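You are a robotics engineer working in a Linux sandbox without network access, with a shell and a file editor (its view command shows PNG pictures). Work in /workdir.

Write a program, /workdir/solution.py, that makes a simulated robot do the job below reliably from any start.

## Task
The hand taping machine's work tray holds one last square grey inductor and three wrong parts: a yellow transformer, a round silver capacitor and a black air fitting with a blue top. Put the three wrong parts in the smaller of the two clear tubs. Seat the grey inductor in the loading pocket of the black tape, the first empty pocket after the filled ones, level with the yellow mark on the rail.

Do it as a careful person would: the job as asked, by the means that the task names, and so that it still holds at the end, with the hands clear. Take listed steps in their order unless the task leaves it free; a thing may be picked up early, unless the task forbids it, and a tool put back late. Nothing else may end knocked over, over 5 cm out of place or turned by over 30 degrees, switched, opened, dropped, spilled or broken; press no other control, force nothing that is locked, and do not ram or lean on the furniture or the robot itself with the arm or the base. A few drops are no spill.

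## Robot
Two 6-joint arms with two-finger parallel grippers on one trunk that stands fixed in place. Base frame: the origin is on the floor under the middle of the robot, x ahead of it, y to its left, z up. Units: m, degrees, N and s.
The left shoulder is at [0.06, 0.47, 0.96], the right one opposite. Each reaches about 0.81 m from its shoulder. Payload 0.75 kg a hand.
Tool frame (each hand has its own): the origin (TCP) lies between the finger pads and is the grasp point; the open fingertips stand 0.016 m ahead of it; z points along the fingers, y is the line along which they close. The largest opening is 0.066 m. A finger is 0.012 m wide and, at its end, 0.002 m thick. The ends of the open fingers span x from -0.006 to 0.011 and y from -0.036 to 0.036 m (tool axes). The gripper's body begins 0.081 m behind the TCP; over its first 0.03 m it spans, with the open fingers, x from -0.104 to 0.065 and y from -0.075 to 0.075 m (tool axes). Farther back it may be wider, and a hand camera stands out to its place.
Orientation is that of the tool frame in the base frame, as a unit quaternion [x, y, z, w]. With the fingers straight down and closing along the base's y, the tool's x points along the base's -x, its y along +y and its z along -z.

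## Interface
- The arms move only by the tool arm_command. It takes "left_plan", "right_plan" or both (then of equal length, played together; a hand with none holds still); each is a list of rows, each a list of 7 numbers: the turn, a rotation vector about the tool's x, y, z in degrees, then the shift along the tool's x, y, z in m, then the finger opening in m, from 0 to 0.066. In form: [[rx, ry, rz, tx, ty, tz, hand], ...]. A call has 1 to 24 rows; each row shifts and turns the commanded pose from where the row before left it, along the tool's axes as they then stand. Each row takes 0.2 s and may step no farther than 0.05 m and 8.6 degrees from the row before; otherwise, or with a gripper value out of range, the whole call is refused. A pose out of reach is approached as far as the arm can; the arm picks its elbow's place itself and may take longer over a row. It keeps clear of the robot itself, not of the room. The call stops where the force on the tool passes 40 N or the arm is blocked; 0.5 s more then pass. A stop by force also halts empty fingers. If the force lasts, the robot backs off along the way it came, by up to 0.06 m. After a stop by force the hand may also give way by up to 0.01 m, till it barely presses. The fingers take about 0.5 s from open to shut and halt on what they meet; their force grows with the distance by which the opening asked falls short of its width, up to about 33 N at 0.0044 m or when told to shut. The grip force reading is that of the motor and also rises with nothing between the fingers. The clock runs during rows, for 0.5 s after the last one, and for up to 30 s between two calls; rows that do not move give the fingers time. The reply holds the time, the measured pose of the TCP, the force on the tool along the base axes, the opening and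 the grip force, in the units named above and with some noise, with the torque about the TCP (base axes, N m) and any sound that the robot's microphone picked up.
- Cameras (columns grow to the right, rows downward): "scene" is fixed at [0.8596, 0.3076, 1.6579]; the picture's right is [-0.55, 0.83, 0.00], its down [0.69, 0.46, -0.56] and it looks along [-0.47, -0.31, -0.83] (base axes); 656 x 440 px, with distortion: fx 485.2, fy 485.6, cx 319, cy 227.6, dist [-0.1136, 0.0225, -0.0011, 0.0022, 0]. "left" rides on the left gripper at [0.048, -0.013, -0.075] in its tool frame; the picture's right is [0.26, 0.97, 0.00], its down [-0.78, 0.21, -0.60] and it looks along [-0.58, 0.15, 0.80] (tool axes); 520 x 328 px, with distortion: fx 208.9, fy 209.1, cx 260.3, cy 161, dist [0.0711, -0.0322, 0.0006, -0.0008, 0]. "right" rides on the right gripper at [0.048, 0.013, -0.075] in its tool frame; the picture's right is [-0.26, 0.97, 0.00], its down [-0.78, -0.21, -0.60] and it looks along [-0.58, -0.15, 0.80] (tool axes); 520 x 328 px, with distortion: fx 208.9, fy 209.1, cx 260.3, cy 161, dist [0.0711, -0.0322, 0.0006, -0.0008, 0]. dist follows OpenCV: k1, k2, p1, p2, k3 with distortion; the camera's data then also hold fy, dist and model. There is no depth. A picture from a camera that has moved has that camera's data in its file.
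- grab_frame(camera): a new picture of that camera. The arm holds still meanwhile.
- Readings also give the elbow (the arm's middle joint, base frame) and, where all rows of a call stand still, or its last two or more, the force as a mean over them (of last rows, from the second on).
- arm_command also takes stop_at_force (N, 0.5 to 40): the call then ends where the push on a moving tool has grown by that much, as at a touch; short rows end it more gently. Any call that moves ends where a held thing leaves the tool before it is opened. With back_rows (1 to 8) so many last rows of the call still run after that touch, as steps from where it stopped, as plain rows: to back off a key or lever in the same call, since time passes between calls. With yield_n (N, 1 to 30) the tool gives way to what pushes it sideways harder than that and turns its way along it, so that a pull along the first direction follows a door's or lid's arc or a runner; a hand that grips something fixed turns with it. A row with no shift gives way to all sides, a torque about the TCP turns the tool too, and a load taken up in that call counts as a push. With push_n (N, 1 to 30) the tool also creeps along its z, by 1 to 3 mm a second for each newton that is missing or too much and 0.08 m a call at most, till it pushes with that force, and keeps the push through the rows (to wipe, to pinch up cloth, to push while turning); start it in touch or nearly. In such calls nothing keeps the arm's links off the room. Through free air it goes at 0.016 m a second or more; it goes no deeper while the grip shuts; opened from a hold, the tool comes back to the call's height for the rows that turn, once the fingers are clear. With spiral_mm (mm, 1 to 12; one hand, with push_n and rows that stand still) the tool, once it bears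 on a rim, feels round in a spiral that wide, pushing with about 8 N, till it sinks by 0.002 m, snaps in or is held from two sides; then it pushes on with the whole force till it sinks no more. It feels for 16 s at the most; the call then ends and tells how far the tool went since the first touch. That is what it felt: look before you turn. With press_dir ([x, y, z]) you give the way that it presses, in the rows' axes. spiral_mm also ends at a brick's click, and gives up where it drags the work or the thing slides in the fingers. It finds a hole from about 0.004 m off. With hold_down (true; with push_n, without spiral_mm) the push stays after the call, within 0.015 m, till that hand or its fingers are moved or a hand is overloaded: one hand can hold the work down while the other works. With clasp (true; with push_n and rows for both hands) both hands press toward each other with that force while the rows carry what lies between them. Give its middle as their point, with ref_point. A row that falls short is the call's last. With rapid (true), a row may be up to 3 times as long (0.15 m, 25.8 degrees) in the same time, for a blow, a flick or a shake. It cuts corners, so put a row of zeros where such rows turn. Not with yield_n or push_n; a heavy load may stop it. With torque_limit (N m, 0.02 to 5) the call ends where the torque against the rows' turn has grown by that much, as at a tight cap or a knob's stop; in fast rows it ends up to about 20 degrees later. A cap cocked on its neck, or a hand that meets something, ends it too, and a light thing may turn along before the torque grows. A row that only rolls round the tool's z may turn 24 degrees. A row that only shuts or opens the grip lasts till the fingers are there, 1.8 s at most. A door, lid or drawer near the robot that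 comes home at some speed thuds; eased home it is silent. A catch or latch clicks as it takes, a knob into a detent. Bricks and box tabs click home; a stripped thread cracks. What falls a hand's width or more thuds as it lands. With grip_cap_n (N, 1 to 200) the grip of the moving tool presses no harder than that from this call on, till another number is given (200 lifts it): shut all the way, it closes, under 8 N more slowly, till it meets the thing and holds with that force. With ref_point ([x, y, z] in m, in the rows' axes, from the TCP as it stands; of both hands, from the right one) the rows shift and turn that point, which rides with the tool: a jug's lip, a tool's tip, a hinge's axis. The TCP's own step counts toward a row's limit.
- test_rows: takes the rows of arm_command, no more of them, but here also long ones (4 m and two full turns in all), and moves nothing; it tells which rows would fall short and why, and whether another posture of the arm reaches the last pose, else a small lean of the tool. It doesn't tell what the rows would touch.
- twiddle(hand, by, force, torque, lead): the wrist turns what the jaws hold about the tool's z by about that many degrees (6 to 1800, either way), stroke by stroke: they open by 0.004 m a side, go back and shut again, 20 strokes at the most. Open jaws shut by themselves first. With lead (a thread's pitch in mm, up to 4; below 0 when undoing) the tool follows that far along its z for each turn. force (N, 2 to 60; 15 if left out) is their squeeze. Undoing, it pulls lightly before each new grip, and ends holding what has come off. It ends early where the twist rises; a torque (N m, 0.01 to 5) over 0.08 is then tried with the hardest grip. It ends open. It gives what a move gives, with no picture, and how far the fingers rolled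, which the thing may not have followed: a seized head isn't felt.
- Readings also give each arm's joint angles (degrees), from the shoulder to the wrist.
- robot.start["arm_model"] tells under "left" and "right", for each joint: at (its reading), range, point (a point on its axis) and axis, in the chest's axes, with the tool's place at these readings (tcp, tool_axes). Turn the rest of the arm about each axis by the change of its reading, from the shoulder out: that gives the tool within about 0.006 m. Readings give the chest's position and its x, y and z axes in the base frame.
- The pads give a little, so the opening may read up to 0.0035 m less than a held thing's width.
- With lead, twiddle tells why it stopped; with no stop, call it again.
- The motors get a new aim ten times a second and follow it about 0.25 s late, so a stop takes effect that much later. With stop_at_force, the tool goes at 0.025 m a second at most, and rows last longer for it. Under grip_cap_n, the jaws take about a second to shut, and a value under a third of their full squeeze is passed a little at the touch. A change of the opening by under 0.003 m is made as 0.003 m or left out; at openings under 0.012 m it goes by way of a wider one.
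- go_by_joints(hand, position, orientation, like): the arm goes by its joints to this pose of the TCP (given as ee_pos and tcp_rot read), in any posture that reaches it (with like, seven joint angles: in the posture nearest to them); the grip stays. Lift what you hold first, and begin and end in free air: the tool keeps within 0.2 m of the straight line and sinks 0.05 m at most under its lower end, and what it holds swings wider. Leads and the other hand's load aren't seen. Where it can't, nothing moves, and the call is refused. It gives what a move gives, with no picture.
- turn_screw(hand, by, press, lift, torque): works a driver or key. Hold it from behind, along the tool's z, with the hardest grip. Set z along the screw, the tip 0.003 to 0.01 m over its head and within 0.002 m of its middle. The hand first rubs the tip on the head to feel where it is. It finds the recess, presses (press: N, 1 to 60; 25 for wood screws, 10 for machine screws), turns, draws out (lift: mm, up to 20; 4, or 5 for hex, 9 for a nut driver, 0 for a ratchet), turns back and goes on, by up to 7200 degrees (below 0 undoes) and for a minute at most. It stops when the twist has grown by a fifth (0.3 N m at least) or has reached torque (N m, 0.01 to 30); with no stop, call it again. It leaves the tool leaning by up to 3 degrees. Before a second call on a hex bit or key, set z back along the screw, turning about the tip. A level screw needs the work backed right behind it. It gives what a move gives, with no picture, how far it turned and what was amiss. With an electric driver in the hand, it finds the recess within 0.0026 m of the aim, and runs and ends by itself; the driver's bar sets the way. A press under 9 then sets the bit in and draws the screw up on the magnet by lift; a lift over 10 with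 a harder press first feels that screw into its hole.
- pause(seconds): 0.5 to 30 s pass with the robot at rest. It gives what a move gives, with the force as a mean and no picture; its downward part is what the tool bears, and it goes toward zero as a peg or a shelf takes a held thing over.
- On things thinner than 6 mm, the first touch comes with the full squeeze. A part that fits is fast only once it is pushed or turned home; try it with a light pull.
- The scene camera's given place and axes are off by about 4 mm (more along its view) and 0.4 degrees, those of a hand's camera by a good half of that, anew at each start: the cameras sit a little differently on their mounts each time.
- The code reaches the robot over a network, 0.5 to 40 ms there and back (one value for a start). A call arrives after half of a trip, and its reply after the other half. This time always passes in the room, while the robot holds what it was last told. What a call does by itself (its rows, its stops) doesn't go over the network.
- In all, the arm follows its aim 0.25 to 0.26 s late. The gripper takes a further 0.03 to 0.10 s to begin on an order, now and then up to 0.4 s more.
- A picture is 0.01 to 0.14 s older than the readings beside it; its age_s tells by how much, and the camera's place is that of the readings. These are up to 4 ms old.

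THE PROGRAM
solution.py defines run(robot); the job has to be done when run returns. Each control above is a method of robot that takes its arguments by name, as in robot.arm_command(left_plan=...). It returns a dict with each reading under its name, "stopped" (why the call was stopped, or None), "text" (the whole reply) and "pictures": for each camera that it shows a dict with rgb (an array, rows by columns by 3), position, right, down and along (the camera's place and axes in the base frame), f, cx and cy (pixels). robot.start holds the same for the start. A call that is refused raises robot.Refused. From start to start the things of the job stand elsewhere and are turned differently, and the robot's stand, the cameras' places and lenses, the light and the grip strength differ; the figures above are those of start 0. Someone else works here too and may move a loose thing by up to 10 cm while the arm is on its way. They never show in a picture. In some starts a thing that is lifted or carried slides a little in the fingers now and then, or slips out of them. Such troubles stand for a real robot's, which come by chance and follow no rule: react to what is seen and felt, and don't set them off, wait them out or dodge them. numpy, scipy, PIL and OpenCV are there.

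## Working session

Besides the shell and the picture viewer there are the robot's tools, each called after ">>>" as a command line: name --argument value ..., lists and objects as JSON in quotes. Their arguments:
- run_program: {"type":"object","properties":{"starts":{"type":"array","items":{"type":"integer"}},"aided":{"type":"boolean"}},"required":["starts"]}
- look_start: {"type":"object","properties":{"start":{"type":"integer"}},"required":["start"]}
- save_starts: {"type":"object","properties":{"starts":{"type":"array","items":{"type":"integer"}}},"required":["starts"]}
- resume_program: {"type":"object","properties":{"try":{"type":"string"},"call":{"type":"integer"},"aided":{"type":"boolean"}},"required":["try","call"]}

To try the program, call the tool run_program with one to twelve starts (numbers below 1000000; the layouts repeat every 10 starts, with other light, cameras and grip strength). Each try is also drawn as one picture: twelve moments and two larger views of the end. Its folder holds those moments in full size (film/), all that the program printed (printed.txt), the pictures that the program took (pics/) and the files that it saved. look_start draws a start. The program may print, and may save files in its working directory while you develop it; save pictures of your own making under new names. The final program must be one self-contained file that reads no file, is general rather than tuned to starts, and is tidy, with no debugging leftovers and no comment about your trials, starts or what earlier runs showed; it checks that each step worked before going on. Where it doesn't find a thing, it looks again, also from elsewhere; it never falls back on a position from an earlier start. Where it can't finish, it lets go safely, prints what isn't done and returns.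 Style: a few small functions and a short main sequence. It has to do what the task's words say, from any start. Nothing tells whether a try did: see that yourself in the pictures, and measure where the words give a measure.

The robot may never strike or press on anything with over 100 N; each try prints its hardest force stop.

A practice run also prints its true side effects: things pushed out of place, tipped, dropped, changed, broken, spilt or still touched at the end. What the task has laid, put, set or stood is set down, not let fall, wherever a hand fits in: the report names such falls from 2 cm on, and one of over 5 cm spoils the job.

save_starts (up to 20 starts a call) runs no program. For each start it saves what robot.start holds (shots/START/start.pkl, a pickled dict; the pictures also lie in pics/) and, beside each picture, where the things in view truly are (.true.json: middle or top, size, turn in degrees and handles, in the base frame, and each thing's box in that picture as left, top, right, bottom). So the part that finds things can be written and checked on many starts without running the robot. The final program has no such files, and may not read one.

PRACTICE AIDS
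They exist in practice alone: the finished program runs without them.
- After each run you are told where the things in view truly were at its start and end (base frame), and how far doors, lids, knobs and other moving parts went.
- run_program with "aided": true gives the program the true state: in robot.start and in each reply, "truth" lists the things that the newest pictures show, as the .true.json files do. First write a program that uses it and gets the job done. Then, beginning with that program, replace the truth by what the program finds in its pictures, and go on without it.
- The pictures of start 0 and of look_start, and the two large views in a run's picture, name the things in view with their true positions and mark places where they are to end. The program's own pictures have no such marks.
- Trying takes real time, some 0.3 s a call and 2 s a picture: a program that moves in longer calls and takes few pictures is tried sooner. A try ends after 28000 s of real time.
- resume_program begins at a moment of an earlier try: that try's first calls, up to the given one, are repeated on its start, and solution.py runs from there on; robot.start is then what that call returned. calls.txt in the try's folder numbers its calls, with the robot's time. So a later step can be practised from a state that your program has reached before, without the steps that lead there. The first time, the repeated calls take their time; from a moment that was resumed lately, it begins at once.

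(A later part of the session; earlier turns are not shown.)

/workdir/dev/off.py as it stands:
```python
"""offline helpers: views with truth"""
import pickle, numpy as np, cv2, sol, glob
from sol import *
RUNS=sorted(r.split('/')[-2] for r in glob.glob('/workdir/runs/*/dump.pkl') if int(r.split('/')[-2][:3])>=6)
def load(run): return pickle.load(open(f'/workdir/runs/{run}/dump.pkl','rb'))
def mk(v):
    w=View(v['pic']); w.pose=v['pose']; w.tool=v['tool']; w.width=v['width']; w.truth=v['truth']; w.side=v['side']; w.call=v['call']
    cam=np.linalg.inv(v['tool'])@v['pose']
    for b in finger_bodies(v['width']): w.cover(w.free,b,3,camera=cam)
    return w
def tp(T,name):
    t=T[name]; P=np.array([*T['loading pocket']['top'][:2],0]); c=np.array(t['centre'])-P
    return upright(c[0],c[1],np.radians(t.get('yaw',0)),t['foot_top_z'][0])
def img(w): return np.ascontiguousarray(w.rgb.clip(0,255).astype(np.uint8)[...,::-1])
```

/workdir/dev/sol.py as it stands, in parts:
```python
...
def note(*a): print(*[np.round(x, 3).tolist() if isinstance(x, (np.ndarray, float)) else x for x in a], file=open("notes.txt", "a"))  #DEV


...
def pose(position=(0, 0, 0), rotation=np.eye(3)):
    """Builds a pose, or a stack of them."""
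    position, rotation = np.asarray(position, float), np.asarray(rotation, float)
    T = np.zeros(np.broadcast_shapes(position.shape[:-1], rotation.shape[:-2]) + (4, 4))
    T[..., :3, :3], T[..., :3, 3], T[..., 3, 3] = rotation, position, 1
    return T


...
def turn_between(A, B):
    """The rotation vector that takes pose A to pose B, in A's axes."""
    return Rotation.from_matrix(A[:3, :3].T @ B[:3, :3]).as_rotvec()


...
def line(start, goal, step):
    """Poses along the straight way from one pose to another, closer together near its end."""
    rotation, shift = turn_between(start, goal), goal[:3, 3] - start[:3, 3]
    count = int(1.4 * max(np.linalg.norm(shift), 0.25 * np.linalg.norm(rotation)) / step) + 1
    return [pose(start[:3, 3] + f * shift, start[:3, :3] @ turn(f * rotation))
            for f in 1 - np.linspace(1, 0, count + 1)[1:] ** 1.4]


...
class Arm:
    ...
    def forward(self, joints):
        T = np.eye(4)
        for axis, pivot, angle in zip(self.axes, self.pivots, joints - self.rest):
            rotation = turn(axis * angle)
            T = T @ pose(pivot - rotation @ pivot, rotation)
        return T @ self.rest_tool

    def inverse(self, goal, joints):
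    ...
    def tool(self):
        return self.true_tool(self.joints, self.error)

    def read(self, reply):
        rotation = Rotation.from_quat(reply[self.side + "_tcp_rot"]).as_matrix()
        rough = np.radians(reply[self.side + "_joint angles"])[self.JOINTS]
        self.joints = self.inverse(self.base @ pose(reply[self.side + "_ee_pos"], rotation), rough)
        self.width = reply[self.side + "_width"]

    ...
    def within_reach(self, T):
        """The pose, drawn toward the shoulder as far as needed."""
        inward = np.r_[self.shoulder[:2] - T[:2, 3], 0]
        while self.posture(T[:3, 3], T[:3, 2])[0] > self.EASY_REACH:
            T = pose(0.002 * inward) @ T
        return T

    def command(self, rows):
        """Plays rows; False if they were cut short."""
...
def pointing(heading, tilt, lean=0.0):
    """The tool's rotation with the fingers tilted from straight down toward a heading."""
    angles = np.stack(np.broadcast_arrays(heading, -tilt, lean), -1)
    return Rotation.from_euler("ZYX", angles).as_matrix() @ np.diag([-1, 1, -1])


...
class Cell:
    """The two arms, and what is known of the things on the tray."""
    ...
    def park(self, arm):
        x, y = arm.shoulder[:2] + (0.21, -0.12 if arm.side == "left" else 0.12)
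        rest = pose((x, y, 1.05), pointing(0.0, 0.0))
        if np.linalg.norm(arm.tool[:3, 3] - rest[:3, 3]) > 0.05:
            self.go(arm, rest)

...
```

View /tmp/a.png

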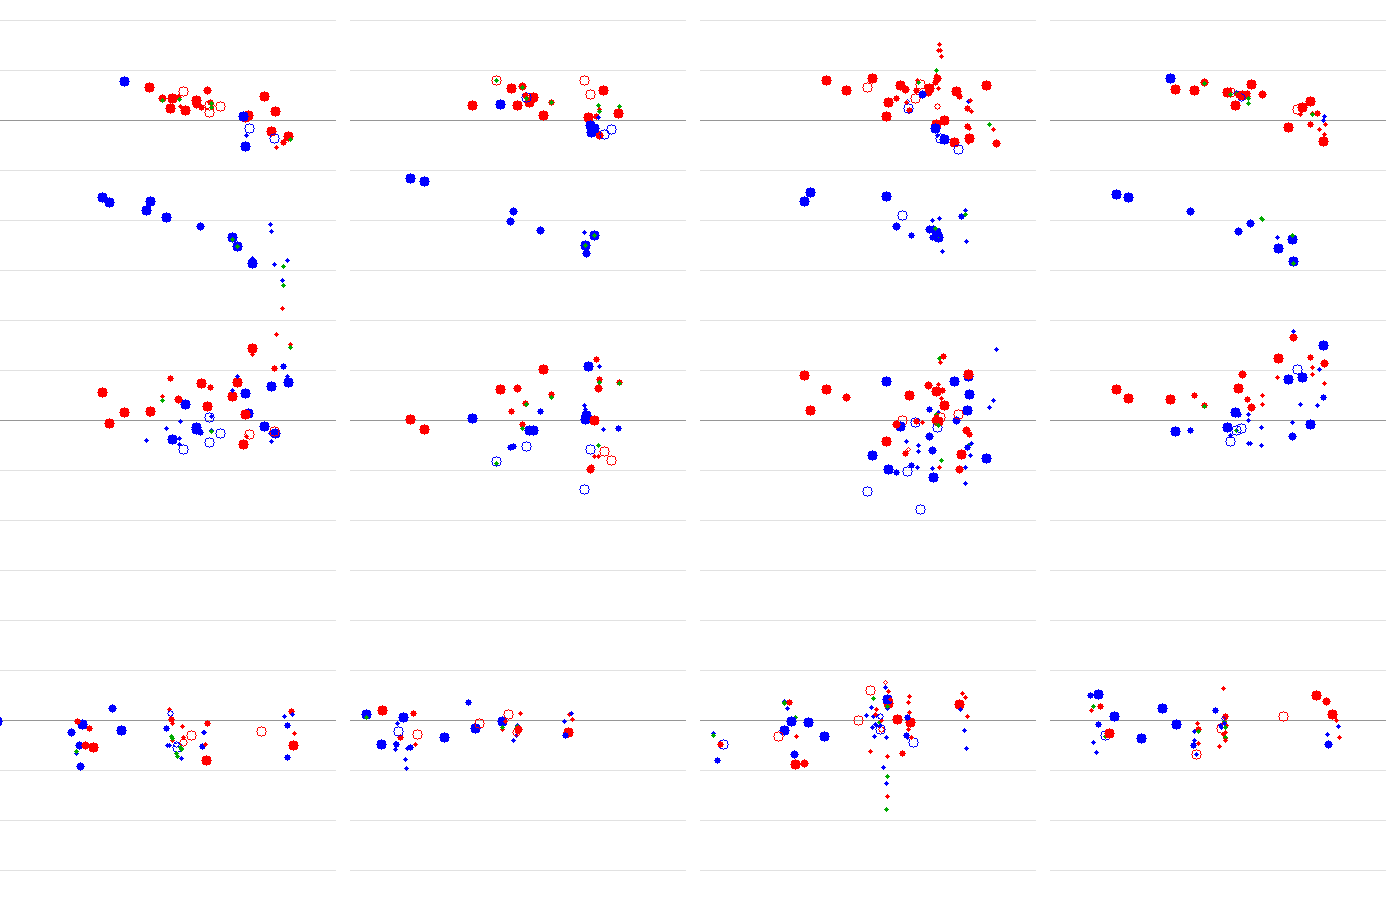

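```bash
cd /workdir/dev && python3 - <<'E'
from off import *
D=load('008_start13')
print(D['log'][35][2]['text'][:900]); print(D['log'][36][2]['text'][:420])
E
cat > /workdir/dev/exp1.py <<'E'
from sol import *
import sol
class Arm2(Arm):
    exact=False; share=1.0
    def anchor(s):
        T=np.linalg.inv(s.base)@s.forward(s.joints); T=pose((0,0,0.01))@T
        r=s.robot.go_by_joints(hand=s.side,position=T[:3,3].tolist(),orientation=Rotation.from_matrix(T[:3,:3]).as_quat().tolist())
        s.read(r); s.aim=s.inverse(s.base@T,s.joints); s.exact=True; note('anchored lag',np.degrees(s.aim-s.joints))
    def move(self,*goals,step=0.02):
        joints=self.joints; aimq=self.aim if self.exact else self.joints+self.lead
        aim,rows=self.forward(aimq),[]
        for start,goal in zip((self.tool,*goals),goals):
            for T in line(start,goal,step):
                change=self.inverse(pose(-self.error[6:9])@T,joints+self.error[:6])-self.error[:6]-joints
                change[abs(change)<0.0015]=0
                joints=joints+change
                lead=np.select([change>0,change<0],[self.LEAD_UP,self.LEAD_DOWN],self.lead)
                aimq=aimq+change+(lead-self.lead)*self.share; self.lead=lead
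                for after in line(aim,self.forward(aimq),0.035):
                    rows.append([*np.degrees(turn_between(aim,after)),*(aim[:3,:3].T@(after[:3,3]-aim[:3,3])),self.opening]); aim=after
        self.aim=aimq; ok=self.command(rows)
        if not ok: self.aim=self.joints
        return ok
def main(robot):
    sol.Arm=Arm2
    c=Cell(robot); rng=np.random.default_rng(1)
    for arm in c.arms: c.park(arm)
    for exact in (False,True):
      for arm in c.arms:
        if exact: arm.anchor()
        for strategy in 'ABC':
            rng=np.random.default_rng(1); out=[]
            for k in range(5):
                if arm.side=='left': G=pose((rng.uniform(-.03,.03),rng.uniform(-.03,.03),.90),pointing(np.radians(-90),np.radians(rng.uniform(20,35))))
                else:
                    G=pose((.3,rng.uniform(-.22,-.15),.93),pointing(np.radians(rng.uniform(0,60)),np.radians(rng.uniform(20,40)))); arm.EASY_REACH=.591; G=arm.within_reach(G); arm.EASY_REACH=.585
                arm.share=1
                for T in (arm.within_reach(pose((-.04,0,.06))@G),arm.within_reach(pose((0,0,.035))@G)):
                    for _ in range(8):
                        if arm.move(T): break
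                err=lambda: arm.tool[:3,3]-G[:3,3]
                arm.move(pose((0,0,.012))@G,step=.006); arm.move(G,step=.006); E=[err()]; off=np.zeros(3)
                for _ in range(3):
                    if np.linalg.norm(E[-1])<.0012: E.append(E[-1]); continue
                    if strategy=='C':
                        off-=err(); arm.move(pose(off+(0,0,.012))@G,step=.006); arm.move(pose(off)@G,step=.006)
                    else:
                        arm.share=1 if strategy=='A' else .6; arm.move(G,step=.006)
                    E.append(err())
                out.append(np.linalg.norm(E,axis=1)*1e3)
            note('exact',exact,arm.side,strategy,np.array(out).T.round(1))
        arm.share=1; c.park(arm)
E
cat > /workdir/solution.py <<'E'
import sys; sys.path.insert(0,'/workdir/dev')
import exp1
def run(robot): exp1.main(robot)
E
```

```text
time: 78.7
left_ee_pos: [0.2676, 0.3495, 1.0517]
left_tcp_rot: [0.006, 1.0, 0.013, 0.013]
left_ft_force: [1.4, -1.1, -0.1]
left_torque: [0.01, -0.02, -0.05]
left_width: 0.066
left_gripper_force: 0.1
left_joint angles: [31.8, -22.8, 0.0, 114.4, -2.0, 88.0, 31.2]
left_elbow: [0.0081, 0.5018, 1.2598]
right_ee_pos: [0.6496, -0.034, 0.8404]
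right_tcp_rot: [-0.091, 0.918, 0.123, 0.366]
right_ft_force: [10.3, 9.3, 2.9]
right_torque: [-0.13, 0.26, -0.09]
right_width: 0.0208
right_gripper_force: 32.4
right_joint angles: [39.4, 66.2, 0.0, 32.6, -17.4, 38.1, 37.4]
right_elbow: [0.291, -0.2811, 1.0261]
right joints allow a turn about the tool's z of: [130.0, -210.0]
chest position: [-0.0001, -0.0001, 0.9599]
chest axes: [[1.0, 0.0, 0.0], [0.0, 1.0, 0.0], [0.0, 0.0, 1.0]]
time: 80.0
left_ee_pos: [0.2676, 0.3495, 1.0517]
left_tcp_rot: [0.006, 1.0, 0.013, 0.013]
left_ft_force: [1.4, -1.8, 3.3]
left_torque: [0.21, 0.31, -0.03]
left_width: 0.066
left_gripper_force: 0.0
left_joint angles: [31.8, -22.8, 0.0, 114.4, -2.0, 88.0, 31.2]
left_elbow: [0.0081, 0.5018, 1.2598]
right_ee_pos: [0.6469, -0.0327, 0.8426]
right_tcp_rot: [-0.096, 0.919, 0.128, 0.361]
right_ft_force: [-23.7, -20.5, 0.3]
ri
```

>>> run_program --starts '[10,13]'

```text
start 10: the program ran to its end; ended at 601 s after 394 calls; force stops 0; side effects: none; picture: runs/009_start10/film.png
truly, at the start (base frame, m): transformer middle [0.495, -0.035, 0.803], turned 8.0 degrees; far hand taper reject tub middle [0.616, -0.064, 0.826], turned -106.0 degrees; capacitor middle [0.462, -0.103, 0.804], turned -44.0 degrees; air fitting middle [0.59, 0.289, 0.807], turned -19.0 degrees; inductor middle [0.542, 0.101, 0.807], turned -84.0 degrees; far hand taper loading pocket top [0.39, 0.16, 0.802], turned -90.0 degrees; inductor feed tub middle [0.514, 0.16, 0.818], turned -86.0 degrees; far hand taper feed button middle [0.308, -0.01, 0.778], slid to -0.0 (shut 0.0, open 0.004)
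truly, at the end (base frame, m): transformer middle [0.495, -0.035, 0.803], turned 8.0 degrees; far hand taper reject tub middle [0.616, -0.064, 0.826], turned -106.0 degrees; capacitor middle [0.462, -0.103, 0.804], turned -44.0 degrees; air fitting middle [0.59, 0.289, 0.807], turned -19.0 degrees; inductor middle [0.542, 0.101, 0.807], turned -84.0 degrees; far hand taper loading pocket top [0.39, 0.16, 0.802], turned -90.0 degrees; narrow carrier tape reel middle [0.459, -0.58, 0.828], turned 90.0 degrees; far hand taper sealing head middle [0.39, 0.66, 0.834], slid to -0.0 (shut 0.0, open 0.011); inductor feed tub middle [0.514, 0.16, 0.818], turned -86.0 degrees; far hand taper power switch middle [0.577, 0.66, 0.975], turned to 25.0 degrees (shut -25.0, open 25.0); far hand taper feed button middle [0.308, -0.01, 0.778], slid to -0.0 (shut 0.0, open 0.004)
truly, parts that move: far hand taper feed button slides from 0 (shut) to 4 (open) mm: -0 at the start, -0 to -0 on the way, -0 at the end; far hand taper sealing head slides from 0 (shut) to 11 (open) mm: -0 at the start, -0 to -0 on the way, -0 at the end; far hand taper power switch turns from -25 (shut) to 25 (open) degrees: 25 at the start, 25 to 25 on the way, 25 at the end; far hand taper supply spindle turns from 0 (shut) to 360 (open) degrees: -0.1 at the start, -0.1 to -0.1 on the way, -0.1 at the end

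start 13: the program ran to its end; ended at 628 s after 410 calls; force stops 5, the hardest at 40 N; side effects: none; picture: runs/009_start13/film.png
truly, at the start (base frame, m): transformer middle [0.48, -0.081, 0.803], turned 47.0 degrees; far hand taper reject tub middle [0.635, -0.024, 0.826], turned -93.0 degrees; capacitor middle [0.522, -0.061, 0.804], turned -128.0 degrees; air fitting middle [0.47, 0.342, 0.807], turned 99.0 degrees; inductor middle [0.579, 0.143, 0.807], turned -84.0 degrees; far hand taper loading pocket top [0.39, 0.16, 0.802], turned -90.0 degrees; far hand taper feed button middle [0.308, -0.01, 0.778], slid to -0.0 (shut 0.0, open 0.004); inductor feed tub middle [0.55, 0.201, 0.818], turned -86.0 degrees
truly, at the end (base frame, m): transformer middle [0.48, -0.081, 0.803], turned 47.0 degrees; far hand taper reject tub middle [0.635, -0.024, 0.826], turned -93.0 degrees; capacitor middle [0.522, -0.061, 0.804], turned -128.0 degrees; air fitting middle [0.47, 0.342, 0.807], turned 99.0 degrees; inductor middle [0.579, 0.143, 0.807], turned -84.0 degrees; far hand taper loading pocket top [0.39, 0.16, 0.802], turned -90.0 degrees; narrow carrier tape reel middle [0.459, -0.58, 0.828], turned 90.0 degrees; far hand taper sealing head middle [0.39, 0.66, 0.834], slid to -0.0 (shut 0.0, open 0.011); inductor feed tub middle [0.55, 0.201, 0.818], turned -86.0 degrees; far hand taper feed button middle [0.308, -0.01, 0.778], slid to -0.0 (shut 0.0, open 0.004)
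truly, parts that move: far hand taper feed button slides from 0 (shut) to 4 (open) mm: -0 at the start, -0 to -0 on the way, -0 at the end; far hand taper sealing head slides from 0 (shut) to 11 (open) mm: -0 at the start, -0 to -0 on the way, -0 at the end; far hand taper supply spindle turns from 0 (shut) to 360 (open) degrees: -0.1 at the start, -0.1 to -0.1 on the way, -0.1 at the end
```

```bash
cd /workdir && cut -c1-200 runs/009_start10/notes.txt runs/009_start13/notes.txt | grep -v STOPPED | sed 's/, /,/g'
```

```text
exact False left A [[1.2,1.5,0.9,0.4,1.9],[1.2,0.5,0.9,0.4,0.7],[1.2,0.5,0.9,0.4,0.7],[1.2,0.5,0.9,0.4,0.7]]
exact False left B [[0.8,0.9,0.4,1.1,1.5],[0.8,0.9,0.4,1.1,1.1],[0.8,0.9,0.4,1.1,1.1],[0.8,0.9,0.4,1.1,1.1]]
exact False left C [[1.6,0.9,0.6,0.8,1.5],[1.8,0.9,0.6,0.8,1.4],[2.2,0.9,0.6,0.8,1.5],[2.5,0.9,0.6,0.8,0.5]]
exact False right A [[2.9,0.9,4.2,2.8,1.7],[1.4,0.9,2.8,2.0,2.6],[3.5,0.9,5.5,5.5,3.3],[2.4,0.9,1.4,3.8,0.9]]
exact False right B [[4.1,2.5,5.3,1.9,5.0],[5.2,1.6,6.5,4.5,4.2],[2.1,1.7,4.5,1.1,7.4],[5.0,1.2,5.2,1.1,2.2]]
exact False right C [[2.0,2.5,4.0,3.5,1.8],[4.4,3.7,10.1,0.7,6.2],[2.4,2.0,7.3,0.7,4.4],[2.0,2.7,2.0,0.7,4.4]]
anchored lag [-0.072,0.261,-0.851,0.032,0.178,-0.302]
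exact True left A [[1.2,0.9,1.4,1.3,1.2],[0.9,0.9,2.5,1.3,1.2],[0.9,0.9,1.0,1.2,1.2],[0.9,0.9,1.0,1.0,1.2]]
exact True left B [[2.6,0.9,0.4,1.2,0.4],[2.6,0.9,0.4,0.7,0.4],[2.3,0.9,0.4,0.7,0.4],[1.7,0.9,0.4,0.7,0.4]]
exact True left C [[1.2,1.3,1.5,0.7,0.5],[1.8,2.4,1.9,0.7,0.5],[0.8,1.9,1.4,0.7,0.5],[0.8,2.6,1.1,0.7,0.5]]
anchored lag [0.216,0.258,-0.978,-0.07,0.363,-0.008]
exact True right A [[2.0,3.5,3.6,3.1,3.8],[2.3,1.3,1.3,0.6,3.8],[3.2,4.7,3.5,0.6,1.0],[2.9,0.3,4.1,0.6,1.0]]
exact True right B [[4.1,7.1,3.2,3.6,3.4],[5.5,9.1,1.5,8.9,0.6],[2.5,0.7,0.5,6.8,0.6],[3.7,0.7,0.5,2.3,0.6]]
exact True right C [[2.1,1.1,2.8,3.2,4.1],[2.0,1.1,5.0,8.8,8.2],[5.6,1.1,4.0,5.2,0.6],[1.1,1.1,2.7,4.8,0.6]]
exact False left A [[0.4,2.3,1.1,2.2,0.6],[0.4,0.6,1.1,3.0,0.6],[0.4,0.6,1.1,2.0,0.6],[0.4,0.6,1.1,1.9,0.6]]
exact False left B [[1.5,0.9,1.1,2.4,1.3],[0.8,0.9,1.1,2.6,2.7],[0.8,0.9,1.1,1.8,3.5],[0.8,0.9,1.1,1.6,1.7]]
exact False left C [[1.0,1.5,1.9,0.5,0.3],[1.0,2.2,2.4,0.5,0.3],[1.0,0.7,3.1,0.5,0.3],[1.0,0.7,3.2,0.5,0.3]]
exact False right A [[1.7,2.5,2.3,5.9,5.8],[2.2,7.4,0.6,3.0,1.8],[2.5,3.5,0.6,5.7,2.0],[2.6,12.4,0.6,3.0,1.8]]
exact False right B [[4.4,1.9,3.4,2.0,4.1],[6.0,2.4,3.9,1.7,2.8],[4.7,3.8,8.1,1.4,8.5],[2.1,10.6,2.2,1.0,2.7]]
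exact False right C [[2.9,4.0,3.0,1.4,4.1],[1.0,2.5,2.6,6.6,8.8],[1.0,1.7,4.1,14.0,15.9],[1.0,9.2,4.5,9.7,3.4]]
anchored lag [0.129,0.252,-1.072,-0.018,0.565,0.009]
exact True left A [[0.7,0.6,1.1,1.3,1.0],[0.7,0.6,1.1,2.3,1.0],[0.7,0.6,1.1,1.8,1.0],[0.7,0.6,1.1,4.7,1.0]]
exact True left B [[1.4,1.4,1.4,0.7,0.7],[0.9,0.8,3.6,0.7,0.7],[0.9,0.8,1.9,0.7,0.7],[0.9,0.8,1.8,0.7,0.7]]
exact True left C [[0.7,1.4,2.4,1.7,0.1],[0.7,4.0,5.3,2.8,0.1],[0.7,1.7,2.9,2.8,0.1],[0.7,0.9,3.4,1.0,0.1]]
anchored lag [0.15,0.322,-1.006,-0.071,0.328,0.038]
exact True right A [[1.4,4.0,2.2,3.4,2.7],[2.7,1.1,2.5,3.6,1.1],[4.9,1.1,0.6,3.7,1.1],[2.3,1.1,0.6,2.0,1.1]]
exact True right B [[3.8,1.7,2.2,4.0,2.6],[3.3,3.0,2.6,3.4,0.9],[8.4,1.8,13.7,2.3,0.9],[5.2,3.7,1.0,2.0,0.9]]
exact True right C [[3.2,2.4,1.3,5.0,4.8],[3.2,1.6,9.8,2.0,5.0],[4.5,14.0,8.3,8.5,6.3],[5.9,11.4,7.5,5.0,9.0]]
```

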